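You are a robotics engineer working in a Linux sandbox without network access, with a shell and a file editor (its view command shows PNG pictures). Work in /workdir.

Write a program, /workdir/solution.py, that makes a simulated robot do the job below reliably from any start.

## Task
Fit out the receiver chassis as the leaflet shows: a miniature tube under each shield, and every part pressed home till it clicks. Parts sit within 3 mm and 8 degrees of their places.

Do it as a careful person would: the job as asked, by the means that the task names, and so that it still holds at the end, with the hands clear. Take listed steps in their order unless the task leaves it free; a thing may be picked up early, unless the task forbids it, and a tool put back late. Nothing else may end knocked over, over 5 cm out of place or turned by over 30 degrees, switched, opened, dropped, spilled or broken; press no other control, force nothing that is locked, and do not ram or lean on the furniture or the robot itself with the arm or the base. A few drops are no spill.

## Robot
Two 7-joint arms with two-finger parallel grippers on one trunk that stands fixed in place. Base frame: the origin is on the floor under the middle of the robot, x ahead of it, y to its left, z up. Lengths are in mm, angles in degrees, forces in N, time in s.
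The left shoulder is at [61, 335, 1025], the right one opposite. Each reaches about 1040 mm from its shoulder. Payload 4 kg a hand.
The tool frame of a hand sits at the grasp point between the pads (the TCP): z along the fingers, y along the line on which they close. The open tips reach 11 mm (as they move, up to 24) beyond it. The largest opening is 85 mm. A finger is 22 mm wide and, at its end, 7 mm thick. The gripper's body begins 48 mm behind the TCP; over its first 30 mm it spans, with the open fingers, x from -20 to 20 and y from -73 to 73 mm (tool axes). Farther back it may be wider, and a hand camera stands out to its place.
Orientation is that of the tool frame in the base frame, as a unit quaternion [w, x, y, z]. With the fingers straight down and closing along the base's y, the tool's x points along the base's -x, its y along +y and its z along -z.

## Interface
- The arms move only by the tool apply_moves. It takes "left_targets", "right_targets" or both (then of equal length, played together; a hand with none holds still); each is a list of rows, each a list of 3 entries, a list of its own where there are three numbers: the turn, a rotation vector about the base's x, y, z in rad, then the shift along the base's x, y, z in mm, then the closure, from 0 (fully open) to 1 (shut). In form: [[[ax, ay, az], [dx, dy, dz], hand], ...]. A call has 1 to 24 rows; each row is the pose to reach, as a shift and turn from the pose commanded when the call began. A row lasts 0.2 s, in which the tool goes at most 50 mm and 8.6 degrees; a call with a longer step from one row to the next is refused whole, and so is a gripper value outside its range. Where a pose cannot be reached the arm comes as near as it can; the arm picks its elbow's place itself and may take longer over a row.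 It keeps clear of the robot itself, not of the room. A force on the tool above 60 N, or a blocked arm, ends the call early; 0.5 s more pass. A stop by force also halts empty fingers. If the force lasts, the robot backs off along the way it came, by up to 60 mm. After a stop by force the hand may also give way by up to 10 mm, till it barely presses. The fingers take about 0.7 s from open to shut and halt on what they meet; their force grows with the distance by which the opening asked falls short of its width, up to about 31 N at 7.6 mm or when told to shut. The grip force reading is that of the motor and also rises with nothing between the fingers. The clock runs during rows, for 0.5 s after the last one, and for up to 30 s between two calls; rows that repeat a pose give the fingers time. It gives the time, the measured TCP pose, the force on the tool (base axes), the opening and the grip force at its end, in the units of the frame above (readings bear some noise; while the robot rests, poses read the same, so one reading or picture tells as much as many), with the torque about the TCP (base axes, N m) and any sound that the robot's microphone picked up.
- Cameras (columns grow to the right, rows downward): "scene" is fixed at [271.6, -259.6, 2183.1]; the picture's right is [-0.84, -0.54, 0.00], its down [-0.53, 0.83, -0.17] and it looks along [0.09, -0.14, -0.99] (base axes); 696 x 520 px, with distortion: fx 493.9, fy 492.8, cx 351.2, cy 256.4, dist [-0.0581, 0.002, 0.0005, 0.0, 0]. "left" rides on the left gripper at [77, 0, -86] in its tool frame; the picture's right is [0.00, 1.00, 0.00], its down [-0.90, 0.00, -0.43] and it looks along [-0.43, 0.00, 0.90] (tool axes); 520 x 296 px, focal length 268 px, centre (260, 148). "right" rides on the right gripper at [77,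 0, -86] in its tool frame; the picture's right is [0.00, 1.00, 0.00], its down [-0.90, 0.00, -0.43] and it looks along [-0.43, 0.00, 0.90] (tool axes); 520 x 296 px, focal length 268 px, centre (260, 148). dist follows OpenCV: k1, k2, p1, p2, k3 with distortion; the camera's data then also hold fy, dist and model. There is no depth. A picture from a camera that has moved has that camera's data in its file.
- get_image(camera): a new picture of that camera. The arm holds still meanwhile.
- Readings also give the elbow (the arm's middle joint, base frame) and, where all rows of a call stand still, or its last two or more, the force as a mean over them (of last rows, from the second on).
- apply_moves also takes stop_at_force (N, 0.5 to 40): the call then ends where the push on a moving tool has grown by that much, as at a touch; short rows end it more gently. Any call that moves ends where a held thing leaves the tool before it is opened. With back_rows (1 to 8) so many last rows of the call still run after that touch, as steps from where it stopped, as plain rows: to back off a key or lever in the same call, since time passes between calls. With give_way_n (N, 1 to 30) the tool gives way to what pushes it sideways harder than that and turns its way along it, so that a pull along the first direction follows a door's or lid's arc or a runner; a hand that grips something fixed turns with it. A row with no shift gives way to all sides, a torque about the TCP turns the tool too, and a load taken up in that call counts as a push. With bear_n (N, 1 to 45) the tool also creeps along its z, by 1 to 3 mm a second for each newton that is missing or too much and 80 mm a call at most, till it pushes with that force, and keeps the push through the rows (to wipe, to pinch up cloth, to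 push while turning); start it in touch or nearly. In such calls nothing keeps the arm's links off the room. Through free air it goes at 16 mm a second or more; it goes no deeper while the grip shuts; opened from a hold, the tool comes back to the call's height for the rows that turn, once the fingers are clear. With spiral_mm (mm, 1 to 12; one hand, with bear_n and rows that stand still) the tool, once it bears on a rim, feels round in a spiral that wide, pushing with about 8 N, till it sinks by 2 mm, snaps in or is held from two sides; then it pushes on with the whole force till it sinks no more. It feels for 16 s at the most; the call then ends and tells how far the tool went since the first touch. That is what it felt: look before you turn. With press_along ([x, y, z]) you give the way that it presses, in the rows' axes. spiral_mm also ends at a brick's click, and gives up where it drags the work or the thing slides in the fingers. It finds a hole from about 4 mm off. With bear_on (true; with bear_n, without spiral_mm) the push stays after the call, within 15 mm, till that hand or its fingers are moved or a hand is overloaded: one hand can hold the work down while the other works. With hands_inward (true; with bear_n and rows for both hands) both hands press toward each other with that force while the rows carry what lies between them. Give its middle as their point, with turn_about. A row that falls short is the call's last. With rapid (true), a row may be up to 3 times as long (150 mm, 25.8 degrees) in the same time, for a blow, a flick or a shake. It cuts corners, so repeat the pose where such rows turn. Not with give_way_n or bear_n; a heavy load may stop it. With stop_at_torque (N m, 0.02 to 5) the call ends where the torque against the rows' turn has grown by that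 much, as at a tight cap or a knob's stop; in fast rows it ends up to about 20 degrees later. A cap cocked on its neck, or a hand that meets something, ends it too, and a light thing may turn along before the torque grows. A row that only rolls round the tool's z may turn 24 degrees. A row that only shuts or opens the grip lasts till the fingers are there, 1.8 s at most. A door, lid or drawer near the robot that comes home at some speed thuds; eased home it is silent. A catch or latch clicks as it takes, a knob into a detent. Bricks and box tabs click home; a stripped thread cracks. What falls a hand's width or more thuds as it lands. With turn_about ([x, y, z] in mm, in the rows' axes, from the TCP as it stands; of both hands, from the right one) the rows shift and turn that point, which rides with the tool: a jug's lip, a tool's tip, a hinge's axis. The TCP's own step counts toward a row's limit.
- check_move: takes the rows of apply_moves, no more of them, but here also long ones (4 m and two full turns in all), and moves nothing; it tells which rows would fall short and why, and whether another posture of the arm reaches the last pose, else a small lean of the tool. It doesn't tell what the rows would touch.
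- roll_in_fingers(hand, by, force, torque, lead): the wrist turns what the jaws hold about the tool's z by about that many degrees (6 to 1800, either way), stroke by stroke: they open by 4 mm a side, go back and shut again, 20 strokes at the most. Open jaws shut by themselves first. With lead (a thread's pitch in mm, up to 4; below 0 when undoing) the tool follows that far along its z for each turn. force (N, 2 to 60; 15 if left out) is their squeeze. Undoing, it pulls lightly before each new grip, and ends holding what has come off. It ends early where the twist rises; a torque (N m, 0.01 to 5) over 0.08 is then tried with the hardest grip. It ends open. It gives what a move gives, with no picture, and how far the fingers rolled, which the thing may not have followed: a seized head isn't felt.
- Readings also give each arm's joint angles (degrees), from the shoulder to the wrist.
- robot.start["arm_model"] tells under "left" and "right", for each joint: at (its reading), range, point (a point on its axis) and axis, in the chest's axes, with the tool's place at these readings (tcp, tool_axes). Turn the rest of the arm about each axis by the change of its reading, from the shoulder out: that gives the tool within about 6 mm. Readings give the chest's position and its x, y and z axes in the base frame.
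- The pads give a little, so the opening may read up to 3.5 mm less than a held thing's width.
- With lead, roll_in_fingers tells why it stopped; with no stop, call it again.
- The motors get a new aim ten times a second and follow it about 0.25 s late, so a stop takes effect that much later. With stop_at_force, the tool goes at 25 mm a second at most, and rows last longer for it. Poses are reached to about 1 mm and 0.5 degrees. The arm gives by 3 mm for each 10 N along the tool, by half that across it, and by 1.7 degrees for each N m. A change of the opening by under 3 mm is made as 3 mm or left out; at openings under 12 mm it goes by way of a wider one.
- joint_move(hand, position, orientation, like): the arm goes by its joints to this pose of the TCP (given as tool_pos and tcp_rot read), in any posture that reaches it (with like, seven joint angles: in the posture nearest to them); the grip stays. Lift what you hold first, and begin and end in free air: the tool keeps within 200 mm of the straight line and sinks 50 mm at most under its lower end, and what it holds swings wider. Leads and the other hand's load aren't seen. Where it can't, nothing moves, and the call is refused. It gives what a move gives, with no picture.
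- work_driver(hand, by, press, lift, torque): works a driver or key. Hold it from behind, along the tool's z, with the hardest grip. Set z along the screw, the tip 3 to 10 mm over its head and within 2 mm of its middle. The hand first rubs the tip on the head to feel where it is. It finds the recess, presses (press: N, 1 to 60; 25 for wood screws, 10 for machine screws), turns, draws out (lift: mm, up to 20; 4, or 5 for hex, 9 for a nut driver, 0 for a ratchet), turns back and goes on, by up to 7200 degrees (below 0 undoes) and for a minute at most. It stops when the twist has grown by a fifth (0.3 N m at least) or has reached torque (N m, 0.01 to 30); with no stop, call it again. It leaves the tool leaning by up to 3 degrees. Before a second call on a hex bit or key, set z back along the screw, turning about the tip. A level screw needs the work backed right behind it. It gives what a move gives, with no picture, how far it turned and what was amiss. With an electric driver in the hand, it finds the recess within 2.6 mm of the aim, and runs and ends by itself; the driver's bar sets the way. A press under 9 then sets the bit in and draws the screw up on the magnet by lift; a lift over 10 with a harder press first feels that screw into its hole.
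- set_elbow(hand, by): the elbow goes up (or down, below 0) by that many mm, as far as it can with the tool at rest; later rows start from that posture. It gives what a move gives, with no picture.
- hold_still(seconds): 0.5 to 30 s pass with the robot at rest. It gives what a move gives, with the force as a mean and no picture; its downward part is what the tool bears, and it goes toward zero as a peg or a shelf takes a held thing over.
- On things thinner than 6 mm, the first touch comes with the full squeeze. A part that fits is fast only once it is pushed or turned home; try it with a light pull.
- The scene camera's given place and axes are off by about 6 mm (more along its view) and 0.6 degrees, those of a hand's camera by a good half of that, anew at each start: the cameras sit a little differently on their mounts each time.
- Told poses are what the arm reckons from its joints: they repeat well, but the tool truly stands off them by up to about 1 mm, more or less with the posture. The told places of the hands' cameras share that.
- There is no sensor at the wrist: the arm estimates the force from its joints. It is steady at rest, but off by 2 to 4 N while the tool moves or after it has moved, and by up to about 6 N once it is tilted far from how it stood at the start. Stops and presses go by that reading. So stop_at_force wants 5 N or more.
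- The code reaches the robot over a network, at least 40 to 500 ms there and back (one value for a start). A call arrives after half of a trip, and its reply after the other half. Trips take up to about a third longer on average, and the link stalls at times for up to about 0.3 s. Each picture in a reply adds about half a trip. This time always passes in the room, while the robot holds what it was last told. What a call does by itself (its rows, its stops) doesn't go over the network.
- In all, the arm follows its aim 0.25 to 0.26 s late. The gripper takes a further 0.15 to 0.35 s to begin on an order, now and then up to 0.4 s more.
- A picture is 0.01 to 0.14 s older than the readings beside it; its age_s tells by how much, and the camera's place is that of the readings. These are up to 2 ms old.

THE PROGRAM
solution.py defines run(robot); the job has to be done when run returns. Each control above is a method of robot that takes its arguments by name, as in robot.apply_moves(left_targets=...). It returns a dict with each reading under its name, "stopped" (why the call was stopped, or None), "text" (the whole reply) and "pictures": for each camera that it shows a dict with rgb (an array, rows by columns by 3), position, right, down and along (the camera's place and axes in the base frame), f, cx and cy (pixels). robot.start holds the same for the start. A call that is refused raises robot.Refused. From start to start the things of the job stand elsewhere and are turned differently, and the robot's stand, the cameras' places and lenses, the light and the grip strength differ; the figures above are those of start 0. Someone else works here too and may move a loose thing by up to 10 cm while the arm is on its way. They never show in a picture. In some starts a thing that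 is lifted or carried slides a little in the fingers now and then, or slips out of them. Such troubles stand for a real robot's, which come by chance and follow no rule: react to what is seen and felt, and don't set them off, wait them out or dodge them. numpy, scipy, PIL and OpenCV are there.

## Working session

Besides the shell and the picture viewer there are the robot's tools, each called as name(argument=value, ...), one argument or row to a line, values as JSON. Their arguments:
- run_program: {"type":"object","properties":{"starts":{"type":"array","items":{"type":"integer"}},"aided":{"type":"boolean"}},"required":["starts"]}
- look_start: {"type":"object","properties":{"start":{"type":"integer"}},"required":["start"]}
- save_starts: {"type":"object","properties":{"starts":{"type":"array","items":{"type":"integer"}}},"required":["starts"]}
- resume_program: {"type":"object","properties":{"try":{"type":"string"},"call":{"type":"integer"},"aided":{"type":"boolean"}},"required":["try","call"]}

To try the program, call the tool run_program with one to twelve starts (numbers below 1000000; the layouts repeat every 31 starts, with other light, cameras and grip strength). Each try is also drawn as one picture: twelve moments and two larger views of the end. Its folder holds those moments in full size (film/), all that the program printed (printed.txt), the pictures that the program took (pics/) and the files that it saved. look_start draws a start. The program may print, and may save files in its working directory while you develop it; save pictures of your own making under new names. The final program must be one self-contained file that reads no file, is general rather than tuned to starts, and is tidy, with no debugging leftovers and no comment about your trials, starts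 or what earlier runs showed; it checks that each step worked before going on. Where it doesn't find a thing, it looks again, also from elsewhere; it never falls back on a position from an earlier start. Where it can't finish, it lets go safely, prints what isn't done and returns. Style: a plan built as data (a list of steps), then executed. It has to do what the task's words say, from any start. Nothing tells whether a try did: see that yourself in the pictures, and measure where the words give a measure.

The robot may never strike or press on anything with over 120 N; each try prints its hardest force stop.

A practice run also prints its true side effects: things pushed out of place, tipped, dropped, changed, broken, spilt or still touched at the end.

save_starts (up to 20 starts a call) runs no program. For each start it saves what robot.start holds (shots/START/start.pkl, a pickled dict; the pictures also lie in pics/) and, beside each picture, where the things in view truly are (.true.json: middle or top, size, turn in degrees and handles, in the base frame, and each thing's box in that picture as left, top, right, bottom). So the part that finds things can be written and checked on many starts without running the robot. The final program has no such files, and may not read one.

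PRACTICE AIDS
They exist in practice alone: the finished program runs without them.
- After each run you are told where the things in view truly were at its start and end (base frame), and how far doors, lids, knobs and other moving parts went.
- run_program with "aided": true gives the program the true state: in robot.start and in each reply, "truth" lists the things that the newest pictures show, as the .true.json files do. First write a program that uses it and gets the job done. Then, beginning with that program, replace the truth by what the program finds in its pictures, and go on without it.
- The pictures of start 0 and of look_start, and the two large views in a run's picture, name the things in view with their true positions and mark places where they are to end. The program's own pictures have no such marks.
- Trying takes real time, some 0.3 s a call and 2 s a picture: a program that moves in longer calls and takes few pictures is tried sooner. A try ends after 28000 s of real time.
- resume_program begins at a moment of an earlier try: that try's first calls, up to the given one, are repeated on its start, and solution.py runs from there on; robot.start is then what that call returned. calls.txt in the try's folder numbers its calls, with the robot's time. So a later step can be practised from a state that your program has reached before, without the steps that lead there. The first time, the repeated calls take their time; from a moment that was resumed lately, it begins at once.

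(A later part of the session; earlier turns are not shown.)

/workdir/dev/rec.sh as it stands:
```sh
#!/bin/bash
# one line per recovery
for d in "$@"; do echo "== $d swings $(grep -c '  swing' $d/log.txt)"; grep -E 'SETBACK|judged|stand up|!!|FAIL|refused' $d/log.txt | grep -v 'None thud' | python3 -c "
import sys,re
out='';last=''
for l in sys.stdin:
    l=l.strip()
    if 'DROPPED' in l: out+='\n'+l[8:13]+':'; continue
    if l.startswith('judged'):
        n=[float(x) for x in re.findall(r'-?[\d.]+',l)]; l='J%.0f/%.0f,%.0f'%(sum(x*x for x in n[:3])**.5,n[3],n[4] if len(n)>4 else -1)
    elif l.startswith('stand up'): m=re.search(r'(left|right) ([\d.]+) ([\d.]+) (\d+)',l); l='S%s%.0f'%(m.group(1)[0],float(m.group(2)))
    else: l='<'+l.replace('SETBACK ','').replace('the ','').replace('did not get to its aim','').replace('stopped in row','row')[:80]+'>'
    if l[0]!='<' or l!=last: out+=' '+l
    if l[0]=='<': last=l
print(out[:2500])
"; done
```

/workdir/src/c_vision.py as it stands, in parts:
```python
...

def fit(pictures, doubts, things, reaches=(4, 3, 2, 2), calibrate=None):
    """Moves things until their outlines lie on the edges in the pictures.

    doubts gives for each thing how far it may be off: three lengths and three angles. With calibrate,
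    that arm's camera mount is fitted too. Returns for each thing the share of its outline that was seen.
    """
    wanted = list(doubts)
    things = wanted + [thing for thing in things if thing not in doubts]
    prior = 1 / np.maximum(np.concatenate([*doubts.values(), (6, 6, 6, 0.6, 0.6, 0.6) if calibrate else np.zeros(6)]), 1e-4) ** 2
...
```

run_program(
  starts=[78,72,75,81,82,83,84,85,86,87,88,89],
  aided=true,
)

```text
start 78: the program ran to its end; ended at 838 s after 518 calls; force stops 0; side effects: none; picture: runs/022_start78/film.png
truly, at the start (base frame, mm): filter capacitor middle [787.0, -409.0, 784.0], turned -93.0 degrees; tall glass tube middle [781.0, 137.0, 793.0], turned -85.0 degrees; short glass tube middle [785.0, -459.0, 782.0], turned -93.0 degrees; black metal tube middle [784.0, 87.0, 776.0], turned -85.0 degrees; red metal tube middle [733.0, 83.0, 776.0], turned -85.0 degrees; miniature tube middle [625.0, 124.0, 775.0], turned -85.0 degrees; tube shield middle [629.0, 75.0, 783.0], turned -85.0 degrees; miniature tube middle [681.0, 79.0, 775.0], turned -85.0 degrees; tube shield middle [677.0, 128.0, 783.0], turned -85.0 degrees; miniature tube middle [629.0, -451.0, 775.0], turned -93.0 degrees; tube shield middle [631.0, -401.0, 783.0], turned -93.0 degrees; miniature tube middle [683.0, -404.0, 775.0], turned -93.0 degrees; tube shield middle [681.0, -454.0, 783.0], turned -93.0 degrees; red coil can middle [735.0, -406.0, 777.0], turned -93.0 degrees; yellow coil can middle [729.0, 133.0, 777.0], turned -85.0 degrees; green coil can middle [733.0, -456.0, 777.0], turned -93.0 degrees
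truly, at the end (base frame, mm): filter capacitor middle [712.0, -113.0, 821.0], turned -90.0 degrees; tall glass tube middle [712.0, -160.0, 830.0], turned -90.0 degrees; short glass tube middle [712.0, -207.0, 819.0], turned -88.0 degrees; black metal tube middle [712.0, -253.0, 813.0], turned 37.0 degrees; red metal tube middle [712.0, -299.0, 813.0], turned -89.0 degrees; miniature tube middle [656.0, -121.0, 815.0], turned -90.0 degrees; tube shield middle [656.0, -33.0, 816.0], turned -90.0 degrees; miniature tube middle [656.0, -33.0, 815.0], turned -90.0 degrees; tube shield middle [656.0, -121.0, 816.0], turned -90.0 degrees; miniature tube middle [656.0, -297.0, 815.0], turned -90.0 degrees; tube shield middle [656.0, -209.0, 816.0], turned -90.0 degrees; miniature tube middle [656.0, -209.0, 815.0], turned -90.0 degrees; tube shield middle [656.0, -297.0, 816.0], turned -90.0 degrees; red coil can middle [656.0, -77.0, 813.0], turned -90.0 degrees; yellow coil can middle [656.0, -165.0, 813.0], turned -91.0 degrees; green coil can middle [656.0, -253.0, 813.0], turned -90.0 degrees

start 72: the program ran to its end; ended at 649 s after 439 calls; force stops 0; side effects: none; picture: runs/022_start72/film.png
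truly, at the start (base frame, mm): filter capacitor middle [778.0, -380.0, 784.0], turned -77.0 degrees; tall glass tube middle [780.0, 142.0, 793.0], turned -89.0 degrees; short glass tube middle [789.0, -429.0, 782.0], turned -77.0 degrees; black metal tube middle [781.0, 92.0, 776.0], turned -89.0 degrees; red metal tube middle [729.0, 92.0, 776.0], turned -89.0 degrees; miniature tube middle [624.0, 141.0, 775.0], turned -89.0 degrees; tube shield middle [625.0, 91.0, 783.0], turned -89.0 degrees; miniature tube middle [677.0, 91.0, 775.0], turned -89.0 degrees; tube shield middle [676.0, 141.0, 783.0], turned -89.0 degrees; miniature tube middle [637.0, -463.0, 775.0], turned -77.0 degrees; tube shield middle [626.0, -415.0, 783.0], turned -77.0 degrees; miniature tube middle [677.0, -403.0, 775.0], turned -77.0 degrees; tube shield middle [688.0, -452.0, 783.0], turned -77.0 degrees; red coil can middle [727.0, -391.0, 777.0], turned -77.0 degrees; yellow coil can middle [728.0, 142.0, 777.0], turned -89.0 degrees; green coil can middle [738.0, -440.0, 777.0], turned -77.0 degrees
truly, at the end (base frame, mm): filter capacitor middle [712.0, -113.0, 821.0], turned -90.0 degrees; tall glass tube middle [712.0, -160.0, 830.0], turned -90.0 degrees; short glass tube middle [712.0, -207.0, 819.0], turned -90.0 degrees; black metal tube middle [712.0, -253.0, 813.0], turned -90.0 degrees; red metal tube middle [712.0, -299.0, 813.0], turned -90.0 degrees; miniature tube middle [656.0, -121.0, 815.0], turned -90.0 degrees; tube shield middle [656.0, -33.0, 816.0], turned -90.0 degrees; miniature tube middle [656.0, -33.0, 815.0], turned -90.0 degrees; tube shield middle [656.0, -121.0, 816.0], turned -90.0 degrees; miniature tube middle [656.0, -297.0, 815.0], turned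 -90.0 degrees; tube shield middle [656.0, -209.0, 816.0], turned -90.0 degrees; miniature tube middle [656.0, -209.0, 815.0], turned -90.0 degrees; tube shield middle [656.0, -297.0, 816.0], turned -90.0 degrees; red coil can middle [656.0, -77.0, 813.0], turned -90.0 degrees; yellow coil can middle [656.0, -165.0, 813.0], turned -89.0 degrees; green coil can middle [656.0, -253.0, 813.0], turned -90.0 degrees

start 75: the program ran to its end; ended at 636 s after 440 calls; force stops 0; side effects: none; picture: runs/022_start75/film.png
truly, at the start (base frame, mm): filter capacitor middle [813.0, -399.0, 784.0], turned -84.0 degrees; tall glass tube middle [769.0, 101.0, 793.0], turned -100.0 degrees; short glass tube middle [818.0, -449.0, 782.0], turned -84.0 degrees; black metal tube middle [760.0, 51.0, 776.0], turned -100.0 degrees; red metal tube middle [709.0, 61.0, 776.0], turned -100.0 degrees; miniature tube middle [615.0, 128.0, 775.0], turned -100.0 degrees; tube shield middle [607.0, 79.0, 783.0], turned -100.0 degrees; miniature tube middle [658.0, 70.0, 775.0], turned -100.0 degrees; tube shield middle [667.0, 119.0, 783.0], turned -100.0 degrees; miniature tube middle [663.0, -465.0, 775.0], turned -84.0 degrees; tube shield middle [657.0, -416.0, 783.0], turned -84.0 degrees; miniature tube middle [709.0, -410.0, 775.0], turned -84.0 degrees; tube shield middle [715.0, -460.0, 783.0], turned -84.0 degrees; red coil can middle [761.0, -405.0, 777.0], turned -84.0 degrees; yellow coil can middle [718.0, 110.0, 777.0], turned -100.0 degrees; green coil can middle [766.0, -454.0, 777.0], turned -84.0 degrees
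truly, at the end (base frame, mm): filter capacitor middle [712.0, -113.0, 821.0], turned -89.0 degrees; tall glass tube middle [712.0, -160.0, 830.0], turned -90.0 degrees; short glass tube middle [712.0, -207.0, 819.0], turned -90.0 degrees; black metal tube middle [712.0, -253.0, 813.0], turned -90.0 degrees; red metal tube middle [712.0, -299.0, 813.0], turned -86.0 degrees; miniature tube middle [656.0, -121.0, 815.0], turned -90.0 degrees; tube shield middle [656.0, -33.0, 816.0], turned -90.0 degrees; miniature tube middle [656.0, -33.0, 815.0], turned -90.0 degrees; tube shield middle [656.0, -121.0, 816.0], turned -90.0 degrees; miniature tube middle [656.0, -297.0, 815.0], turned -90.0 degrees; tube shield middle [656.0, -209.0, 816.0], turned -90.0 degrees; miniature tube middle [656.0, -209.0, 815.0], turned -90.0 degrees; tube shield middle [656.0, -297.0, 816.0], turned -90.0 degrees; red coil can middle [656.0, -77.0, 813.0], turned -90.0 degrees; yellow coil can middle [656.0, -165.0, 813.0], turned -90.0 degrees; green coil can middle [656.0, -253.0, 813.0], turned -90.0 degrees

start 81: the program ran to its end; ended at 592 s after 449 calls; force stops 0; side effects: none; picture: runs/022_start81/film.png
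truly, at the start (base frame, mm): filter capacitor middle [766.0, -381.0, 784.0], turned -92.0 degrees; tall glass tube middle [817.0, 142.0, 793.0], turned -83.0 degrees; short glass tube middle [765.0, -431.0, 782.0], turned -92.0 degrees; black metal tube middle [823.0, 92.0, 776.0], turned -83.0 degrees; red metal tube middle [772.0, 86.0, 776.0], turned -83.0 degrees; miniature tube middle [662.0, 123.0, 775.0], turned -83.0 degrees; tube shield middle [668.0, 73.0, 783.0], turned -83.0 degrees; miniature tube middle [720.0, 80.0, 775.0], turned -83.0 degrees; tube shield middle [714.0, 129.0, 783.0], turned -83.0 degrees; miniature tube middle [609.0, -425.0, 775.0], turned -92.0 degrees; tube shield middle [611.0, -375.0, 783.0], turned -92.0 degrees; miniature tube middle [663.0, -377.0, 775.0], turned -92.0 degrees; tube shield middle [661.0, -427.0, 783.0], turned -92.0 degrees; red coil can middle [715.0, -379.0, 777.0], turned -92.0 degrees; yellow coil can middle [766.0, 135.0, 777.0], turned -83.0 degrees; green coil can middle [713.0, -429.0, 777.0], turned -92.0 degrees
truly, at the end (base frame, mm): filter capacitor middle [712.0, -113.0, 821.0], turned -91.0 degrees; tall glass tube middle [712.0, -160.0, 830.0], turned -90.0 degrees; short glass tube middle [712.0, -207.0, 819.0], turned -90.0 degrees; black metal tube middle [712.0, -253.0, 813.0], turned -90.0 degrees; red metal tube middle [712.0, -299.0, 813.0], turned -90.0 degrees; miniature tube middle [656.0, -121.0, 815.0], turned -89.0 degrees; tube shield middle [656.0, -33.0, 816.0], turned -90.0 degrees; miniature tube middle [656.0, -33.0, 815.0], turned -90.0 degrees; tube shield middle [656.0, -121.0, 816.0], turned -90.0 degrees; miniature tube middle [656.0, -297.0, 815.0], turned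 -90.0 degrees; tube shield middle [656.0, -209.0, 816.0], turned -90.0 degrees; miniature tube middle [656.0, -209.0, 815.0], turned -90.0 degrees; tube shield middle [656.0, -297.0, 816.0], turned -90.0 degrees; red coil can middle [656.0, -77.0, 813.0], turned -90.0 degrees; yellow coil can middle [656.0, -165.0, 813.0], turned -90.0 degrees; green coil can middle [656.0, -253.0, 813.0], turned -90.0 degrees

start 82: the program ran to its end; ended at 769 s after 438 calls; force stops 0; side effects: none; picture: runs/022_start82/film.png
truly, at the start (base frame, mm): filter capacitor middle [765.0, -441.0, 784.0], turned -102.0 degrees; tall glass tube middle [776.0, 93.0, 793.0], turned -96.0 degrees; short glass tube middle [754.0, -489.0, 782.0], turned -102.0 degrees; black metal tube middle [771.0, 44.0, 776.0], turned -96.0 degrees; red metal tube middle [719.0, 49.0, 776.0], turned -96.0 degrees; miniature tube middle [621.0, 110.0, 775.0], turned -96.0 degrees; tube shield middle [616.0, 60.0, 783.0], turned -96.0 degrees; miniature tube middle [668.0, 55.0, 775.0], turned -96.0 degrees; tube shield middle [673.0, 104.0, 783.0], turned -96.0 degrees; miniature tube middle [602.0, -457.0, 775.0], turned -102.0 degrees; tube shield middle [612.0, -408.0, 783.0], turned -102.0 degrees; miniature tube middle [663.0, -419.0, 775.0], turned -102.0 degrees; tube shield middle [653.0, -468.0, 783.0], turned -102.0 degrees; red coil can middle [714.0, -430.0, 777.0], turned -102.0 degrees; yellow coil can middle [725.0, 99.0, 777.0], turned -96.0 degrees; green coil can middle [703.0, -479.0, 777.0], turned -102.0 degrees
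truly, at the end (base frame, mm): filter capacitor middle [712.0, -114.0, 821.0], turned -90.0 degrees; tall glass tube middle [712.0, -160.0, 830.0], turned -90.0 degrees; short glass tube middle [712.0, -207.0, 819.0], turned -90.0 degrees; black metal tube middle [712.0, -253.0, 813.0], turned -90.0 degrees; red metal tube middle [712.0, -299.0, 813.0], turned -90.0 degrees; miniature tube middle [656.0, -121.0, 815.0], turned -90.0 degrees; tube shield middle [656.0, -33.0, 816.0], turned -89.0 degrees; miniature tube middle [656.0, -33.0, 815.0], turned -90.0 degrees; tube shield middle [656.0, -121.0, 816.0], turned -90.0 degrees; miniature tube middle [656.0, -297.0, 815.0], turned -90.0 degrees; tube shield middle [656.0, -209.0, 816.0], turned -90.0 degrees; miniature tube middle [656.0, -209.0, 815.0], turned -90.0 degrees; tube shield middle [656.0, -297.0, 816.0], turned -90.0 degrees; red coil can middle [656.0, -77.0, 813.0], turned -90.0 degrees; yellow coil can middle [656.0, -165.0, 813.0], turned -90.0 degrees; green coil can middle [656.0, -253.0, 813.0], turned -90.0 degrees

start 83: the program ran to its end; ended at 602 s after 441 calls; force stops 0; side effects: none; picture: runs/022_start83/film.png
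truly, at the start (base frame, mm): filter capacitor middle [808.0, -385.0, 784.0], turned -83.0 degrees; tall glass tube middle [776.0, 109.0, 793.0], turned -93.0 degrees; short glass tube middle [814.0, -434.0, 782.0], turned -83.0 degrees; black metal tube middle [774.0, 59.0, 776.0], turned -93.0 degrees; red metal tube middle [722.0, 62.0, 776.0], turned -93.0 degrees; miniature tube middle [621.0, 117.0, 775.0], turned -93.0 degrees; tube shield middle [618.0, 67.0, 783.0], turned -93.0 degrees; miniature tube middle [670.0, 65.0, 775.0], turned -93.0 degrees; tube shield middle [673.0, 115.0, 783.0], turned -93.0 degrees; miniature tube middle [659.0, -452.0, 775.0], turned -83.0 degrees; tube shield middle [653.0, -402.0, 783.0], turned -83.0 degrees; miniature tube middle [704.0, -396.0, 775.0], turned -83.0 degrees; tube shield middle [710.0, -446.0, 783.0], turned -83.0 degrees; red coil can middle [756.0, -390.0, 777.0], turned -83.0 degrees; yellow coil can middle [725.0, 112.0, 777.0], turned -93.0 degrees; green coil can middle [762.0, -440.0, 777.0], turned -83.0 degrees
truly, at the end (base frame, mm): filter capacitor middle [712.0, -113.0, 821.0], turned -90.0 degrees; tall glass tube middle [712.0, -160.0, 830.0], turned -89.0 degrees; short glass tube middle [712.0, -207.0, 819.0], turned -91.0 degrees; black metal tube middle [712.0, -253.0, 813.0], turned -90.0 degrees; red metal tube middle [712.0, -299.0, 813.0], turned -90.0 degrees; miniature tube middle [656.0, -121.0, 815.0], turned -90.0 degrees; tube shield middle [656.0, -33.0, 816.0], turned -90.0 degrees; miniature tube middle [656.0, -33.0, 815.0], turned -90.0 degrees; tube shield middle [656.0, -121.0, 816.0], turned -90.0 degrees; miniature tube middle [656.0, -297.0, 815.0], turned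 -90.0 degrees; tube shield middle [656.0, -209.0, 816.0], turned -90.0 degrees; miniature tube middle [656.0, -209.0, 815.0], turned -90.0 degrees; tube shield middle [656.0, -297.0, 816.0], turned -90.0 degrees; red coil can middle [656.0, -77.0, 813.0], turned -90.0 degrees; yellow coil can middle [656.0, -165.0, 813.0], turned -90.0 degrees; green coil can middle [656.0, -253.0, 813.0], turned -90.0 degrees

start 84: the program ran to its end; ended at 585 s after 450 calls; force stops 0; side effects: none; picture: runs/022_start84/film.png
truly, at the start (base frame, mm): filter capacitor middle [770.0, -397.0, 784.0], turned -80.0 degrees; tall glass tube middle [777.0, 107.0, 793.0], turned -99.0 degrees; short glass tube middle [779.0, -446.0, 782.0], turned -80.0 degrees; black metal tube middle [770.0, 57.0, 776.0], turned -99.0 degrees; red metal tube middle [718.0, 65.0, 776.0], turned -99.0 degrees; miniature tube middle [623.0, 130.0, 775.0], turned -99.0 degrees; tube shield middle [616.0, 81.0, 783.0], turned -99.0 degrees; miniature tube middle [667.0, 73.0, 775.0], turned -99.0 degrees; tube shield middle [675.0, 122.0, 783.0], turned -99.0 degrees; miniature tube middle [625.0, -473.0, 775.0], turned -80.0 degrees; tube shield middle [616.0, -424.0, 783.0], turned -80.0 degrees; miniature tube middle [667.0, -415.0, 775.0], turned -80.0 degrees; tube shield middle [676.0, -464.0, 783.0], turned -80.0 degrees; red coil can middle [719.0, -406.0, 777.0], turned -80.0 degrees; yellow coil can middle [726.0, 115.0, 777.0], turned -99.0 degrees; green coil can middle [727.0, -455.0, 777.0], turned -80.0 degrees
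truly, at the end (base frame, mm): filter capacitor middle [712.0, -113.0, 821.0], turned -90.0 degrees; tall glass tube middle [712.0, -160.0, 830.0], turned -85.0 degrees; short glass tube middle [712.0, -207.0, 819.0], turned -90.0 degrees; black metal tube middle [712.0, -253.0, 813.0], turned -90.0 degrees; red metal tube middle [712.0, -299.0, 813.0], turned -94.0 degrees; miniature tube middle [656.0, -121.0, 815.0], turned -90.0 degrees; tube shield middle [656.0, -33.0, 816.0], turned -90.0 degrees; miniature tube middle [656.0, -33.0, 815.0], turned -90.0 degrees; tube shield middle [656.0, -121.0, 816.0], turned -90.0 degrees; miniature tube middle [656.0, -297.0, 815.0], turned -90.0 degrees; tube shield middle [656.0, -209.0, 816.0], turned -90.0 degrees; miniature tube middle [656.0, -209.0, 815.0], turned -90.0 degrees; tube shield middle [656.0, -297.0, 816.0], turned -90.0 degrees; red coil can middle [656.0, -77.0, 813.0], turned -90.0 degrees; yellow coil can middle [656.0, -165.0, 813.0], turned -90.0 degrees; green coil can middle [656.0, -253.0, 813.0], turned -90.0 degrees

start 85: the program ran to its end; ended at 637 s after 440 calls; force stops 0; side effects: none; picture: runs/022_start85/film.png
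truly, at the start (base frame, mm): filter capacitor middle [771.0, -396.0, 784.0], turned -90.0 degrees; tall glass tube middle [778.0, 134.0, 793.0], turned -85.0 degrees; short glass tube middle [771.0, -446.0, 782.0], turned -90.0 degrees; black metal tube middle [782.0, 84.0, 776.0], turned -85.0 degrees; red metal tube middle [730.0, 80.0, 776.0], turned -85.0 degrees; miniature tube middle [622.0, 122.0, 775.0], turned -85.0 degrees; tube shield middle [626.0, 72.0, 783.0], turned -85.0 degrees; miniature tube middle [678.0, 76.0, 775.0], turned -85.0 degrees; tube shield middle [674.0, 126.0, 783.0], turned -85.0 degrees; miniature tube middle [615.0, -447.0, 775.0], turned -90.0 degrees; tube shield middle [615.0, -397.0, 783.0], turned -90.0 degrees; miniature tube middle [667.0, -397.0, 775.0], turned -90.0 degrees; tube shield middle [667.0, -447.0, 783.0], turned -90.0 degrees; red coil can middle [719.0, -397.0, 777.0], turned -90.0 degrees; yellow coil can middle [726.0, 130.0, 777.0], turned -85.0 degrees; green coil can middle [719.0, -447.0, 777.0], turned -90.0 degrees
truly, at the end (base frame, mm): filter capacitor middle [712.0, -113.0, 821.0], turned -90.0 degrees; tall glass tube middle [712.0, -160.0, 830.0], turned -90.0 degrees; short glass tube middle [712.0, -207.0, 819.0], turned -90.0 degrees; black metal tube middle [712.0, -253.0, 813.0], turned -90.0 degrees; red metal tube middle [712.0, -299.0, 813.0], turned -90.0 degrees; miniature tube middle [656.0, -121.0, 815.0], turned -90.0 degrees; tube shield middle [656.0, -33.0, 816.0], turned -89.0 degrees; miniature tube middle [656.0, -33.0, 815.0], turned -90.0 degrees; tube shield middle [656.0, -121.0, 816.0], turned -91.0 degrees; miniature tube middle [656.0, -297.0, 815.0], turned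 -90.0 degrees; tube shield middle [656.0, -209.0, 816.0], turned -90.0 degrees; miniature tube middle [656.0, -209.0, 815.0], turned -90.0 degrees; tube shield middle [656.0, -297.0, 816.0], turned -90.0 degrees; red coil can middle [656.0, -77.0, 813.0], turned -90.0 degrees; yellow coil can middle [656.0, -165.0, 813.0], turned -90.0 degrees; green coil can middle [656.0, -253.0, 813.0], turned -90.0 degrees

start 86: the program ran to its end; ended at 587 s after 441 calls; force stops 0; side effects: none; picture: runs/022_start86/film.png
truly, at the start (base frame, mm): filter capacitor middle [766.0, -445.0, 784.0], turned -103.0 degrees; tall glass tube middle [773.0, 101.0, 793.0], turned -89.0 degrees; short glass tube middle [755.0, -494.0, 782.0], turned -103.0 degrees; black metal tube middle [774.0, 51.0, 776.0], turned -89.0 degrees; red metal tube middle [722.0, 49.0, 776.0], turned -89.0 degrees; miniature tube middle [617.0, 97.0, 775.0], turned -89.0 degrees; tube shield middle [618.0, 47.0, 783.0], turned -89.0 degrees; miniature tube middle [670.0, 48.0, 775.0], turned -89.0 degrees; tube shield middle [669.0, 98.0, 783.0], turned -89.0 degrees; miniature tube middle [602.0, -459.0, 775.0], turned -103.0 degrees; tube shield middle [614.0, -410.0, 783.0], turned -103.0 degrees; miniature tube middle [664.0, -422.0, 775.0], turned -103.0 degrees; tube shield middle [653.0, -471.0, 783.0], turned -103.0 degrees; red coil can middle [715.0, -433.0, 777.0], turned -103.0 degrees; yellow coil can middle [721.0, 99.0, 777.0], turned -89.0 degrees; green coil can middle [704.0, -482.0, 777.0], turned -103.0 degrees
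truly, at the end (base frame, mm): filter capacitor middle [712.0, -113.0, 821.0], turned -90.0 degrees; tall glass tube middle [712.0, -160.0, 830.0], turned -89.0 degrees; short glass tube middle [712.0, -207.0, 819.0], turned -90.0 degrees; black metal tube middle [712.0, -253.0, 813.0], turned -90.0 degrees; red metal tube middle [712.0, -299.0, 813.0], turned -90.0 degrees; miniature tube middle [656.0, -121.0, 815.0], turned -90.0 degrees; tube shield middle [656.0, -33.0, 816.0], turned -90.0 degrees; miniature tube middle [656.0, -33.0, 815.0], turned -90.0 degrees; tube shield middle [656.0, -121.0, 816.0], turned -90.0 degrees; miniature tube middle [656.0, -297.0, 815.0], turned -90.0 degrees; tube shield middle [656.0, -209.0, 816.0], turned -90.0 degrees; miniature tube middle [656.0, -209.0, 815.0], turned -90.0 degrees; tube shield middle [656.0, -297.0, 816.0], turned -90.0 degrees; red coil can middle [656.0, -77.0, 813.0], turned -90.0 degrees; yellow coil can middle [656.0, -165.0, 813.0], turned -90.0 degrees; green coil can middle [656.0, -253.0, 813.0], turned -90.0 degrees

start 87: the program ran to its end; ended at 704 s after 475 calls; force stops 0; side effects: none; picture: runs/022_start87/film.png
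truly, at the start (base frame, mm): filter capacitor middle [753.0, -369.0, 784.0], turned -88.0 degrees; tall glass tube middle [762.0, 140.0, 793.0], turned -92.0 degrees; short glass tube middle [755.0, -419.0, 782.0], turned -88.0 degrees; black metal tube middle [761.0, 90.0, 776.0], turned -92.0 degrees; red metal tube middle [709.0, 91.0, 776.0], turned -92.0 degrees; miniature tube middle [606.0, 144.0, 775.0], turned -92.0 degrees; tube shield middle [605.0, 94.0, 783.0], turned -92.0 degrees; miniature tube middle [657.0, 93.0, 775.0], turned -92.0 degrees; tube shield middle [658.0, 143.0, 783.0], turned -92.0 degrees; miniature tube middle [599.0, -425.0, 775.0], turned -88.0 degrees; tube shield middle [597.0, -375.0, 783.0], turned -88.0 degrees; miniature tube middle [649.0, -373.0, 775.0], turned -88.0 degrees; tube shield middle [651.0, -423.0, 783.0], turned -88.0 degrees; red coil can middle [701.0, -371.0, 777.0], turned -88.0 degrees; yellow coil can middle [710.0, 141.0, 777.0], turned -92.0 degrees; green coil can middle [703.0, -421.0, 777.0], turned -88.0 degrees
truly, at the end (base frame, mm): filter capacitor middle [712.0, -113.0, 821.0], turned -91.0 degrees; tall glass tube middle [712.0, -160.0, 830.0], turned -89.0 degrees; short glass tube middle [712.0, -207.0, 819.0], turned -89.0 degrees; black metal tube middle [712.0, -253.0, 813.0], turned -91.0 degrees; red metal tube middle [712.0, -299.0, 813.0], turned -90.0 degrees; miniature tube middle [656.0, -297.0, 815.0], turned -90.0 degrees; tube shield middle [656.0, -33.0, 816.0], turned -90.0 degrees; miniature tube middle [656.0, -33.0, 815.0], turned -90.0 degrees; tube shield middle [656.0, -297.0, 816.0], turned -90.0 degrees; miniature tube middle [656.0, -209.0, 815.0], turned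 -90.0 degrees; tube shield middle [656.0, -121.0, 816.0], turned -91.0 degrees; tube shield middle [656.0, -209.0, 816.0], turned -90.0 degrees; red coil can middle [656.0, -77.0, 813.0], turned -90.0 degrees; yellow coil can middle [656.0, -165.0, 813.0], turned -90.0 degrees; green coil can middle [656.0, -253.0, 813.0], turned -90.0 degrees; fluted knob middle [602.0, -255.0, 802.0], turned -89.0 degrees

start 88: the program ran to its end; ended at 571 s after 439 calls; force stops 0; side effects: none; picture: runs/022_start88/film.png
truly, at the start (base frame, mm): filter capacitor middle [764.0, -408.0, 784.0], turned -81.0 degrees; tall glass tube middle [767.0, 105.0, 793.0], turned -91.0 degrees; short glass tube middle [772.0, -458.0, 782.0], turned -81.0 degrees; black metal tube middle [766.0, 55.0, 776.0], turned -91.0 degrees; red metal tube middle [714.0, 56.0, 776.0], turned -91.0 degrees; miniature tube middle [612.0, 109.0, 775.0], turned -91.0 degrees; tube shield middle [610.0, 59.0, 783.0], turned -91.0 degrees; miniature tube middle [662.0, 57.0, 775.0], turned -91.0 degrees; tube shield middle [664.0, 107.0, 783.0], turned -91.0 degrees; miniature tube middle [618.0, -483.0, 775.0], turned -81.0 degrees; tube shield middle [610.0, -434.0, 783.0], turned -81.0 degrees; miniature tube middle [661.0, -425.0, 775.0], turned -81.0 degrees; tube shield middle [669.0, -475.0, 783.0], turned -81.0 degrees; red coil can middle [712.0, -417.0, 777.0], turned -81.0 degrees; yellow coil can middle [715.0, 106.0, 777.0], turned -91.0 degrees; green coil can middle [721.0, -466.0, 777.0], turned -81.0 degrees
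truly, at the end (base frame, mm): filter capacitor middle [712.0, -113.0, 822.0], turned -90.0 degrees; tall glass tube middle [712.0, -160.0, 830.0], turned -90.0 degrees; short glass tube middle [712.0, -207.0, 819.0], turned -90.0 degrees; black metal tube middle [712.0, -253.0, 813.0], turned -90.0 degrees; red metal tube middle [712.0, -299.0, 813.0], turned -90.0 degrees; miniature tube middle [656.0, -121.0, 815.0], turned -90.0 degrees; tube shield middle [656.0, -33.0, 816.0], turned -90.0 degrees; miniature tube middle [656.0, -33.0, 815.0], turned -90.0 degrees; tube shield middle [656.0, -121.0, 816.0], turned -90.0 degrees; miniature tube middle [656.0, -297.0, 815.0], turned -90.0 degrees; tube shield middle [656.0, -209.0, 816.0], turned -90.0 degrees; miniature tube middle [656.0, -209.0, 815.0], turned -90.0 degrees; tube shield middle [656.0, -297.0, 816.0], turned -89.0 degrees; red coil can middle [656.0, -77.0, 813.0], turned -91.0 degrees; yellow coil can middle [656.0, -165.0, 813.0], turned -90.0 degrees; green coil can middle [656.0, -253.0, 813.0], turned -90.0 degrees

start 89: the program ran to its end; ended at 702 s after 443 calls; force stops 0; side effects: none; picture: runs/022_start89/film.png
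truly, at the start (base frame, mm): filter capacitor middle [795.0, -465.0, 784.0], turned -110.0 degrees; tall glass tube middle [747.0, 140.0, 793.0], turned -91.0 degrees; short glass tube middle [778.0, -512.0, 782.0], turned -110.0 degrees; black metal tube middle [746.0, 90.0, 776.0], turned -91.0 degrees; red metal tube middle [694.0, 90.0, 776.0], turned -91.0 degrees; miniature tube middle [591.0, 142.0, 775.0], turned -91.0 degrees; tube shield middle [590.0, 92.0, 783.0], turned -91.0 degrees; miniature tube middle [642.0, 91.0, 775.0], turned -91.0 degrees; tube shield middle [643.0, 141.0, 783.0], turned -91.0 degrees; miniature tube middle [631.0, -458.0, 775.0], turned -110.0 degrees; tube shield middle [649.0, -411.0, 783.0], turned -110.0 degrees; miniature tube middle [697.0, -429.0, 775.0], turned -110.0 degrees; tube shield middle [680.0, -476.0, 783.0], turned -110.0 degrees; red coil can middle [746.0, -447.0, 777.0], turned -110.0 degrees; yellow coil can middle [695.0, 140.0, 777.0], turned -91.0 degrees; green coil can middle [729.0, -494.0, 777.0], turned -110.0 degrees
truly, at the end (base frame, mm): filter capacitor middle [712.0, -113.0, 821.0], turned -93.0 degrees; tall glass tube middle [712.0, -160.0, 830.0], turned -90.0 degrees; short glass tube middle [712.0, -207.0, 819.0], turned -90.0 degrees; black metal tube middle [712.0, -253.0, 813.0], turned -90.0 degrees; red metal tube middle [712.0, -299.0, 813.0], turned -90.0 degrees; miniature tube middle [656.0, -121.0, 815.0], turned -91.0 degrees; tube shield middle [656.0, -33.0, 816.0], turned -90.0 degrees; miniature tube middle [656.0, -33.0, 815.0], turned -90.0 degrees; tube shield middle [656.0, -121.0, 816.0], turned -90.0 degrees; miniature tube middle [656.0, -297.0, 815.0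], turned -90.0 degrees; tube shield middle [656.0, -209.0, 816.0], turned -90.0 degrees; miniature tube middle [656.0, -209.0, 815.0], turned -90.0 degrees; tube shield middle [656.0, -297.0, 816.0], turned -90.0 degrees; red coil can middle [656.0, -77.0, 813.0], turned -90.0 degrees; yellow coil can middle [656.0, -165.0, 813.0], turned -90.0 degrees; green coil can middle [656.0, -253.0, 813.0], turned -90.0 degrees
```

```bash
cd /workdir && for d in runs/022_*; do echo -n "$d "; grep -E "^calibrate|^chassis" $d/log.txt | tr '\n' ' ' | sed 's/calibrate//g; s/chassis//g; s/ 1.0\]/]/g'; echo; done; dev/rec.sh runs/022_*; cat runs/022_*/printed.txt | head
```

```text
runs/022_start72  0.99 0.87 [-0.2 -0.3 0.4]  [659.8 -165.7 787.8] -0.01 [0.0 0.0 0.0]  0.96 0.89 [0.0 -1.1 -1.6]  [659.8 -165.7 787.8] 0.02 [0.4 -0.4 -1.2] 
runs/022_start75  0.99 0.89 [-0.0 0.0 0.8]  [660.4 -165.8 787.8] -0.05 [0.0 0.0 0.0]  0.98 0.88 [0.3 -1.4 -2.2]  [660.4 -165.8 787.8] 0.14 [1.3 -0.8 -0.7] 
runs/022_start78  0.99 0.93 [0.2 0.3 -0.1]  [659.7 -165.2 787.5] 0.02 [0.0 0.0 0.0]  0.99 0.90 [-0.0 -0.3 -0.1]  [659.7 -165.2 787.5] -0.01 [-0.4 -0.3 -0.4] 
runs/022_start81  0.99 0.90 [0.1 0.0 0.3]  [660.0 -165.1 788.0] -0.03 [0.0 0.0 0.0]  0.98 0.92 [0.1 -0.2 0.3]  [660.0 -165.1 788.0] 0.07 [-0.6 -0.3 -0.1] 
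runs/022_start82  0.99 0.93 [-0.6 -0.6 0.8]  [659.2 -165.8 787.7] 0.03 [0.0 0.0 0.0]  1.00 0.95 [0.3 0.0 -0.5]  [659.2 -165.8 787.7] -0.01 [-1.1 -0.9 -0.2] 
runs/022_start83  1.00 0.93 [0.6 -0.6 -0.8]  [660.4 -165.5 788.3] -0.04 [0.0 0.0 0.0]  0.91 0.92 [-1.5 1.3 2.4]  [660.4 -165.5 788.3] -0.29 [0.3 1.2 1.7] 
runs/022_start84  0.96 0.89 [0.8 0.4 -1.2]  [659.9 -165.6 788.5] -0.21 [0.0 0.0 0.0]  0.99 0.93 [-0.5 -0.8 -1.2]  [659.9 -165.6 788.5] 0.16 [-0.3 -0.6 0.4] 
runs/022_start85  0.99 0.92 [-0.5 -1.0 0.2]  [659.3 -165.3 787.9] 0.04 [0.0 0.0 0.0]  0.99 0.92 [0.5 0.1 -0.9]  [659.3 -165.3 787.9] 0.06 [-1.4 -0.5 -0.6] 
runs/022_start86  0.99 0.87 [0.2 -0.3 -0.2]  [659.4 -165.5 787.7] 0.03 [0.0 0.0 0.0]  1.00 0.90 [0.7 0.7 -0.1]  [659.4 -165.5 787.7] -0.05 [-0.7 -0.5 -0.2] 
runs/022_start87  0.99 0.93 [-0.0 -0.9 -0.1]  [660.1 -165.7 787.8] 0.03 [0.0 0.0 0.0]  0.99 0.87 [-0.3 0.2 0.6]  [660.1 -165.7 787.8] 0.00 [0.0 -0.4 -0.2] 
runs/022_start88  0.99 0.85 [-0.8 -0.1 -0.9]  [659.3 -165.1 787.9] 0.20 [0.0 0.0 0.0]  1.00 0.88 [0.2 0.3 1.0]  [659.3 -165.1 787.9] -0.09 [-0.7 0.6 0.8] 
runs/022_start89  0.99 0.89 [0.5 -0.4 -0.2]  [660.2 -165.7 788.0] -0.02 [0.0 0.0 0.0]  1.00 0.88 [0.1 0.4 -0.5]  [660.2 -165.7 788.0] 0.02 [0.0 -0.2 -0.3] 
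== runs/022_start72 swings 0

== runs/022_start75 swings 0

== runs/022_start78 swings 6
 <!! 187.70 row 4 (right hand): held thing left tool; commanded pose is now measur> <black tube black tube slipped out of fingers> J1/90,94 Sl30 <refused it found no way there; nothing moved> <black tube left arm refused a move: it found no way there; nothing moved> J1/0,0
== runs/022_start81 swings 0

== runs/022_start82 swings 1

== runs/022_start83 swings 0

== runs/022_start84 swings 0

== runs/022_start85 swings 0

== runs/022_start86 swings 1

== runs/022_start87 swings 2
 <knob knob is not where it was>
== runs/022_start88 swings 1

== runs/022_start89 swings 0
```

```bash
cd /workdir && awk '/take black tube/{c++} c>=1' runs/022_start78/log.txt | head -50 | cut -c1-220; echo; grep -n -B25 -A25 SETBACK runs/022_start87/log.txt | cut -c1-220 | head -80
```

```text
take black tube right [0.2 -0.2 -0.6] 0.58 [0.1 0.4 0.0] [12.5 65.3 -40.2 48.8 35.1 41.2 3.4]
  gripped [0.4 0.3 -0.1] 25.70 [41.2] [-1.9 -1.0 1.5]
      !! 187.70 stopped in row 4 (right hand): the held thing left the tool; the commanded pose is now the measured one None
SETBACK black tube the black tube slipped out of the fingers
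  swing [42.0 50.9 2.6 67.0 50.3 56.5 -97.2] [-1.8 46.7 0.0 76.1 -56.5 48.4 97.9]
  swing [-3.7 47.0 -2.5 75.4 -53.8 48.1 96.8] [35.4 52.2 0.0 54.8 36.2 62.0 -79.7]
seek black tube [784.2 86.9 774.0] 0.89 [849.7 93.9 754.9] [0.3 1.0 -0.0] 0.72 [845.8 84.0 755.0] [-0.4 -0.9 -0.0] -0.12 [711.9 -253.0 818.4] [-0.0 -0.0 1.0]
  swing [-24.6 72.3 -69.4 56.2 32.8 48.2 46.3] [37.0 59.1 0.0 52.0 49.3 59.2 -89.8]
seek black tube [849.7 93.9 759.4] 0.97 [850.0 94.3 754.9] [0.3 0.9 -0.0] 0.78 [846.4 84.4 755.0] [-0.4 -0.9 -0.0] 0.72 [845.9 90.1 768.1] [0.1 0.6 0.8]
  judged [-0.9 -0.4 -0.1] tilt 90.00 true 94
stand up black tube left 30.44 25.90 10 [0.9 -0.5 -0.0] [0.5 -0.2 -0.9]
  gripped [-0.1 0.0 0.3] 25.70 [41.5] [1.8 1.8 0.4]
  rest 21.07 [602.4 -189.8 831.0]
  swing [10.0 66.0 -15.3 52.0 19.8 33.8 -98.0] [53.5 71.3 0.0 97.4 -24.0 -79.5 4.6]
refused it found no way there; nothing moved
SETBACK black tube the left arm refused a move: it found no way there; nothing moved
  rest 14.51 [602.4 -189.8 831.0]
  down True [0.3 -0.3 0.2] [58.8 74.0 8.9 96.8 -26.6 -77.6 -3.5]
  swing [59.1 63.3 9.3 102.3 -25.6 -73.0 -1.2] [-17.1 4.0 0.0 107.3 -10.1 45.1 22.8]
seek black tube [620.3 -200.3 808.0] 0.77 [618.5 -199.2 827.0] [0.0 -0.0 1.0] 0.50 [618.0 -198.2 815.0] [0.0 -0.0 -1.0] 0.24 [633.3 -204.3 803.5] [0.9 -0.3 -0.0]
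  judged [-0.5 -0.2 -0.0] tilt 0.00 true 0
take black tube right [0.0 0.0 0.0] 0.77 [0.3 0.2 -0.0] [-9.7 45.5 -42.3 74.1 29.3 66.8 8.0]
  gripped [-0.2 0.0 0.4] 25.70 [41.4] [-0.8 -0.6 2.0]
  confirm chassis 1.00
  hover [-0.2 -0.0 0.1] 25.70 [-9.1 57.6 -38.6 54.3 31.0 72.4 18.1]
  aimed [0.6 0.1 15.6] [-1.4 -1.1 1.3]
  in False [0.2 0.6 1.8] [-0.6 0.1 4.4] False
    press [-0.1 -0.1 -0.1] [-1.2 0.5 8.1] [-0.1 0.0] False 25.70
    press [-0.2 -0.1 -0.2] [-1.2 0.2 11.4] [-0.1 0.1] False 25.70
    press [-0.3 0.0 -0.3] [-0.9 0.0 15.0] [-0.2 0.2] False 25.70
    press [-0.1 -0.5 -1.2] [-0.2 0.0 17.4] [-0.1 0.2] True 25.70
  home [0.7 0.3 0.6] [0.1 0.9 3.9] True
  confirm rack 1.00
take red tube right [-0.1 -0.1 -0.2] 0.58 [0.3 0.7 -0.0] [17.5 58.5 -32.1 59.1 37.9 40.7 -17.4]
  gripped [-0.3 0.6 1.0] 26.10 [42.1] [-0.6 0.2 1.6]
  confirm chassis 0.99
  hover [0.3 0.2 -0.0] 26.10 [-30.5 48.6 -44.0 88.6 31.7 28.6 10.4]
  aimed [0.4 -0.3 15.5] [-1.5 0.6 2.3]
  in False [0.6 0.3 1.6] [-0.4 0.6 3.8] False
    press [-0.1 0.1 0.0] [-0.4 0.0 7.6] [-0.0 0.1] False 26.10
    press [-0.2 0.1 -0.2] [-0.5 -0.3 11.3] [-0.0 0.0] False 26.10
    press [-0.4 0.1 -0.3] [0.3 0.2 13.2] [-0.0 -0.0] False 26.10
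    press [0.0 0.5 -1.4] [0.2 0.4 16.4] [0.2 -0.1] True 26.10
  home [1.0 0.8 0.2] [1.6 0.4 3.0] True
  confirm rack 1.00
take miniature tube left [-0.0 -0.2 0.7] 0.81 [-0.4 0.1 0.0] [27.6 48.2 4.2 67.1 5.4 52.1 -32.4]
  gripped [-0.4 0.0 -0.3] 17.90 [42.0] [1.1 0.3 -0.4]
  confirm chassis 0.99
  hover [0.1 0.1 -0.3] 17.90 [37.1 52.5 4.5 59.0 5.8 56.2 -37.7]
  aimed [0.1 0.9 9.9] [1.3 0.8 0.8]

195-  confirm rack 1.00
196-take green can right [0.1 -0.5 0.1] 0.54 [0.2 0.2 -0.0] [-19.8 54.1 -27.3 58.2 23.3 67.5 -2.4]
197-  gripped [0.1 0.1 -0.1] 22.10 [39.5] [-0.9 -0.5 1.8]
198-  confirm chassis 0.98
199-  hover [-0.3 0.4 0.2] 22.10 [-5.7 47.5 -26.0 72.7 23.1 59.6 -22.9]
200-  aimed [0.2 0.4 10.8] [0.3 -1.1 -0.2]
201-  in False [0.2 -0.1 2.3] [-0.4 -1.0 5.1] False
202-    press [0.0 0.0 0.0] [-0.9 -0.8 9.5] [-0.0 -0.1] False 22.10
203-    press [-0.1 0.0 -0.1] [-0.8 -0.6 13.2] [-0.1 -0.2] False 22.10
204-    press [-0.2 0.0 -0.3] [-1.2 -0.3 16.9] [-0.2 -0.2] True 22.10
205-  home [0.7 0.1 1.0] [0.8 0.3 3.7] True
206-  confirm rack 1.00
207-take knob right [0.2 -0.0 -0.4] 0.61 [-0.1 0.2 -0.0] [32.8 56.1 -23.0 58.4 24.6 66.0 -56.8]
208-  gripped [-0.1 -0.1 -0.3] 24.00 [39.7] [0.3 0.0 1.6]
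209-  confirm chassis 0.99
210-  hover [0.0 -0.1 0.1] 24.00 [14.0 48.4 -24.2 73.4 24.0 58.9 -42.3]
211-  aimed [-0.2 0.1 15.4] [-2.3 -0.4 1.7]
212-  in True [0.4 -0.1 2.3] [1.0 0.4 1.5] False
213-    press [0.1 0.2 -0.1] [-0.5 -0.2 5.6] [0.1 0.0] False 24.00
214-    press [0.1 0.3 -0.1] [-0.3 -0.3 9.7] [0.0 -0.1] False 24.00
215-    press [-0.1 0.2 -0.2] [1.1 1.0 12.6] [-0.1 -0.2] False 24.00
216-    press [-0.5 0.4 -1.0] [0.3 0.3 15.3] [0.1 -0.2] True 24.00
217-  home [0.2 0.5 1.3] [2.7 0.7 -1.0] True
218-  confirm rack 1.00
219-take knob right [-0.0 0.8 0.0] 0.00 [-0.0 -0.0 0.0] [-25.0 38.1 -28.9 99.6 25.0 43.7 -13.4]
220:SETBACK knob the knob is not where it was
221-  swing [-16.0 30.6 -8.9 84.9 4.9 65.0 -83.6] [-0.2 28.4 0.0 88.1 0.0 63.5 90.2]
222-seek knob [544.9 -377.4 776.0] 0.62 [616.5 -409.1 765.8] [0.0 -0.0 1.0] 0.22 [613.1 -407.9 770.6] [1.0 -0.3 -0.0] 0.12 [616.2 -409.7 765.9] [0.0 -0.0 -1.0]
223-  swing [12.7 47.3 53.8 68.2 -36.9 81.3 -53.2] [-3.4 37.7 0.0 71.5 0.0 70.8 93.4]
224-seek knob [616.5 -409.1 776.0] 0.63 [616.5 -409.1 765.8] [0.0 -0.0 1.0] 0.15 [616.3 -409.6 765.8] [-0.0 -0.0 -1.0] 0.08 [615.5 -410.5 770.6] [-0.1 -1.0 -0.0]
225-take knob right [0.0 0.0 0.0] 0.54 [0.4 0.0 -0.0] [-0.7 42.3 15.1 84.7 -16.2 50.6 39.3]
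226-  gripped [0.5 0.3 0.0] 23.50 [39.8] [-0.9 -0.5 -0.8]
227-  confirm chassis 0.91
228-  hover [-0.0 0.1 -0.4] 23.50 [23.2 41.8 12.6 82.9 -12.6 51.8 23.5]
229-  aimed [0.4 -0.1 16.1] [-0.3 -0.3 0.6]
230-  in True [-0.0 -0.1 3.2] [1.3 -1.4 2.1] False
231-    press [0.0 0.0 -0.1] [0.9 -1.4 5.9] [0.1 -0.1] False 23.50
232-    press [0.0 0.0 -0.2] [0.6 -1.5 10.3] [0.2 -0.3] False 23.50
233-    press [-0.1 -0.1 -0.3] [0.5 -1.4 14.5] [0.3 -0.4] False 23.50
234-    press [0.0 0.3 -1.1] [1.2 -1.1 18.0] [0.4 -0.5] True 23.50
235-  home [0.2 0.2 2.1] [2.2 -1.1 0.1] True
236-  confirm rack 1.00
237-take knob right [-0.3 -0.4 -0.4] 0.56 [0.1 0.3 -0.0] [49.6 58.5 14.6 49.5 -12.3 68.3 -9.9]
238-  gripped [-0.5 0.9 -0.2] 23.50 [40.3] [1.0 -2.8 1.5]
239-  confirm chassis 0.98
240-  hover [0.1 0.3 -0.1] 23.50 [13.7 39.6 11.7 87.4 -12.1 49.7 32.1]
241-  aimed [0.4 0.2 16.3] [0.8 -2.0 1.5]
242-  in True [-0.2 0.1 2.4] [-2.2 1.3 1.2] False
243-    press [0.0 -0.1 -0.1] [-2.1 1.5 5.3] [-0.2 0.1] False 23.50
244-    press [-0.1 -0.1 -0.2] [-2.1 1.1 9.6] [-0.4 0.3] False 23.50
245-    press [-0.1 0.0 -0.3] [-2.5 1.1 14.0] [-0.6 0.5] False 23.50
```

```bash
cd /workdir && cat > dev/slide.py <<'EOF'
import sys,re,numpy as np
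np.set_printoptions(precision=1,suppress=True)
tot=0
for d in sys.argv[1:]:
    held=False; rels=[]; name=None
    for l in open(d+'/calls.log'):
        if l.startswith('#   gripped'): held=True; rels=[]
        elif l.startswith('#   aimed') or l.startswith('# SETBACK') or l.startswith('#   down'):
            if held and len(rels)>1:
                tot+=1
                r=np.array([x[1] for x in rels]); t=np.array([x[2] for x in rels])
                if np.abs(r-r[0]).max()>2.2 or t.max()>3: print(d,l.strip()[:60],rels[0][0],[ (x[1],x[2]) for x in rels])
            held=False
        elif held and l.startswith('      T'):
            m=re.match(r'\s+T (.*) c=\[(.*?)\] tilt=(\S+) yaw=(\S+) rel=\[(.*?)\]',l)
            rel=np.array(m.group(5).split(),float)
            if np.linalg.norm(rel)<48 and abs(rel[1])<10: rels.append((m.group(1),rel,float(m.group(3))))
print(tot)
EOF
python3 dev/slide.py runs/012_* runs/015_* runs/017_* runs/020_* runs/021_* runs/022_* 2>&1 | sed 's/array//g' | cut -c1-330
```

```text
runs/012_start44 #   aimed yellow coil can [(([-6.7, -1. , 28.3]), 0.0), (([-9.1, -1.1, 33.3]), 2.0), (([-9. , -0.6, 33.5]), 3.0), (([-9.3, -0.3, 33.2]), 2.0)]
runs/012_start55 #   aimed filter capacitor [(([-5.9, -0.1, 38.6]), 0.0), (([-6.5,  0.9, 41. ]), 0.0), (([-7.1, -0. , 41.1]), 0.0), (([-6.5,  0.6, 40.8]), 0.0)]
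runs/015_start56 #   aimed tube shield [(([-1.3, -0.2, 28.8]), 0.0), (([-1.9,  0.1, 26.2]), 1.0), (([-1.8, -0.3, 26. ]), 0.0), (([-1.5, -0.5, 27. ]), 1.0)]
runs/015_start56 #   aimed red coil can [(([-1.9, -0.5, 30.9]), 0.0), (([-1.9, -0.9, 34.8]), 0.0), (([-1.6, -0.1, 34.5]), 0.0), (([-2. , -0.1, 34.7]), 0.0)]
runs/015_start59 #   aimed green coil can [(([-3.9,  0.1, 31.9]), 0.0), (([-4. , -0.4, 31.2]), 0.0), (([-4. , -0.4, 34.4]), 0.0), (([-3.8, -0.2, 34.3]), 1.0)]
runs/015_start65 #   aimed yellow coil can [(([-10.5,   0.5,  32.4]), 0.0), (([-11.3,   0.4,  35.6]), 1.0), (([-11.7,  -0. ,  35.4]), 1.0), (([-11.6,   0. ,  34.7]), 1.0)]
runs/017_start70 #   aimed tube shield [(([-1. ,  0.4, 27.7]), 0.0), (([-1.2,  0.2, 25.2]), 1.0), (([-1.3, -0.9, 25. ]), 1.0), (([-1.2, -0.1, 25.5]), 0.0)]
runs/017_start70 #   aimed tube shield [(([-1.1,  0.4, 26.9]), 0.0), (([-1.4, -0.5, 27.1]), 0.0), (([-1.7, -0.6, 24.6]), 0.0), (([-1.2, -0.9, 25. ]), 0.0)]
runs/017_start71 # SETBACK tall tube the right arm refused a move: it found n tall glass tube [(([-16.2,   0. ,  31.2]), 0.0), (([-20.2,   0.1,  34.9]), 1.0)]
runs/017_start71 #   aimed yellow coil can [(([-6. , -0.9, 28.7]), 1.0), (([-7.6, -0.6, 31.3]), 1.0), (([-7.7, -0.7, 30.8]), 1.0), (([-7.5, -0.3, 31.7]), 1.0)]
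runs/020_start54 #   aimed miniature tube [(([ 6.3, -1.6, 22.3]), 1.0), (([ 4.3, -5. , 22.2]), 1.0), (([ 3.9, -4.6, 22.5]), 1.0)]
runs/020_start54 #   aimed miniature tube [(([ 7.5, -2.4, 23.5]), 1.0), (([ 5.2, -4.5, 23. ]), 1.0), (([ 5.8, -4.1, 22.5]), 0.0), (([ 5.4, -4.9, 22.4]), 1.0)]
runs/020_start70 #   aimed filter capacitor [(([-5.3,  0. , 37.9]), 0.0), (([-5. ,  0.1, 40.8]), 1.0), (([-5.6, -0.1, 40.3]), 1.0), (([-5.1,  0.2, 40.2]), 0.0)]
runs/020_start70 # SETBACK black tube the black tube slipped out of the finge black metal tube [(([-25. ,   2.4,  19.8]), 94.0), (([-25.4,   2. ,  19.6]), 94.0), (([-25.3,   1.1,  20.9]), 58.0)]
runs/021_start54 #   aimed short glass tube [(([-8.9,  0.1, 29.2]), 0.0), (([-9.2,  0.2, 31.9]), 2.0), (([-9.7,  0.2, 31.2]), 2.0), (([-9.1,  0.7, 31.3]), 2.0)]
runs/021_start73 #   aimed tube shield [(([-3.8, -1.3, 28. ]), 0.0), (([-4.1, -1.1, 24.9]), 1.0), (([-4.7, -0.9, 24.6]), 1.0), (([-4.8, -0.9, 25.1]), 1.0)]
runs/021_start73 #   aimed tube shield [(([-6. , -1.2, 27.4]), 0.0), (([-5.7, -0.5, 24.2]), 1.0), (([-6. , -0.7, 24. ]), 1.0), (([-6. , -1.5, 23.7]), 1.0)]
runs/021_start75 #   aimed red coil can [(([-4.3,  0. , 27.7]), 0.0), (([-5.6, -0.3, 30.6]), 0.0), (([-6.2,  0.1, 31.3]), 0.0), (([-5.5, -0.2, 30.9]), 0.0)]
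runs/021_start77 #   aimed tall glass tube [(([-15. ,  -0.9,  28.9]), 0.0), (([-21.9,  -1.2,  34.9]), 0.0), (([-21.8,  -1.1,  34.7]), 0.0), (([-21.4,  -0.7,  35. ]), 0.0)]
runs/021_start78 #   aimed yellow coil can [(([-5.8, -0.8, 28.2]), 0.0), (([-7.7, -0.1, 30.3]), 0.0), (([-7.9,  0.2, 31. ]), 0.0), (([-7.1,  0.2, 30.7]), 0.0)]
runs/021_start80 #   aimed red coil can [(([-1.9,  0.2, 30.1]), 0.0), (([-1.6,  0.1, 33. ]), 0.0), (([-0.8,  0.2, 32.9]), 0.0), (([-1.7, -0. , 33.3]), 0.0)]
runs/022_start78 # SETBACK black tube the left arm refused a move: it found n black metal tube [(([-9.2, -0.1, 20.4]), 93.0), (([-9.7,  0.5, 20.4]), 93.0), (([-9.7, -0.1, 19.8]), 74.0), (([-10. ,   0.6,  20.2]), 43.0)]
runs/022_start84 #   aimed yellow coil can [(([-7.1, -0.5, 27. ]), 0.0), (([-8.3, -1.3, 29.2]), 1.0), (([-9. , -1. , 29.4]), 1.0), (([-9.1, -0.9, 29.5]), 1.0)]
847
```

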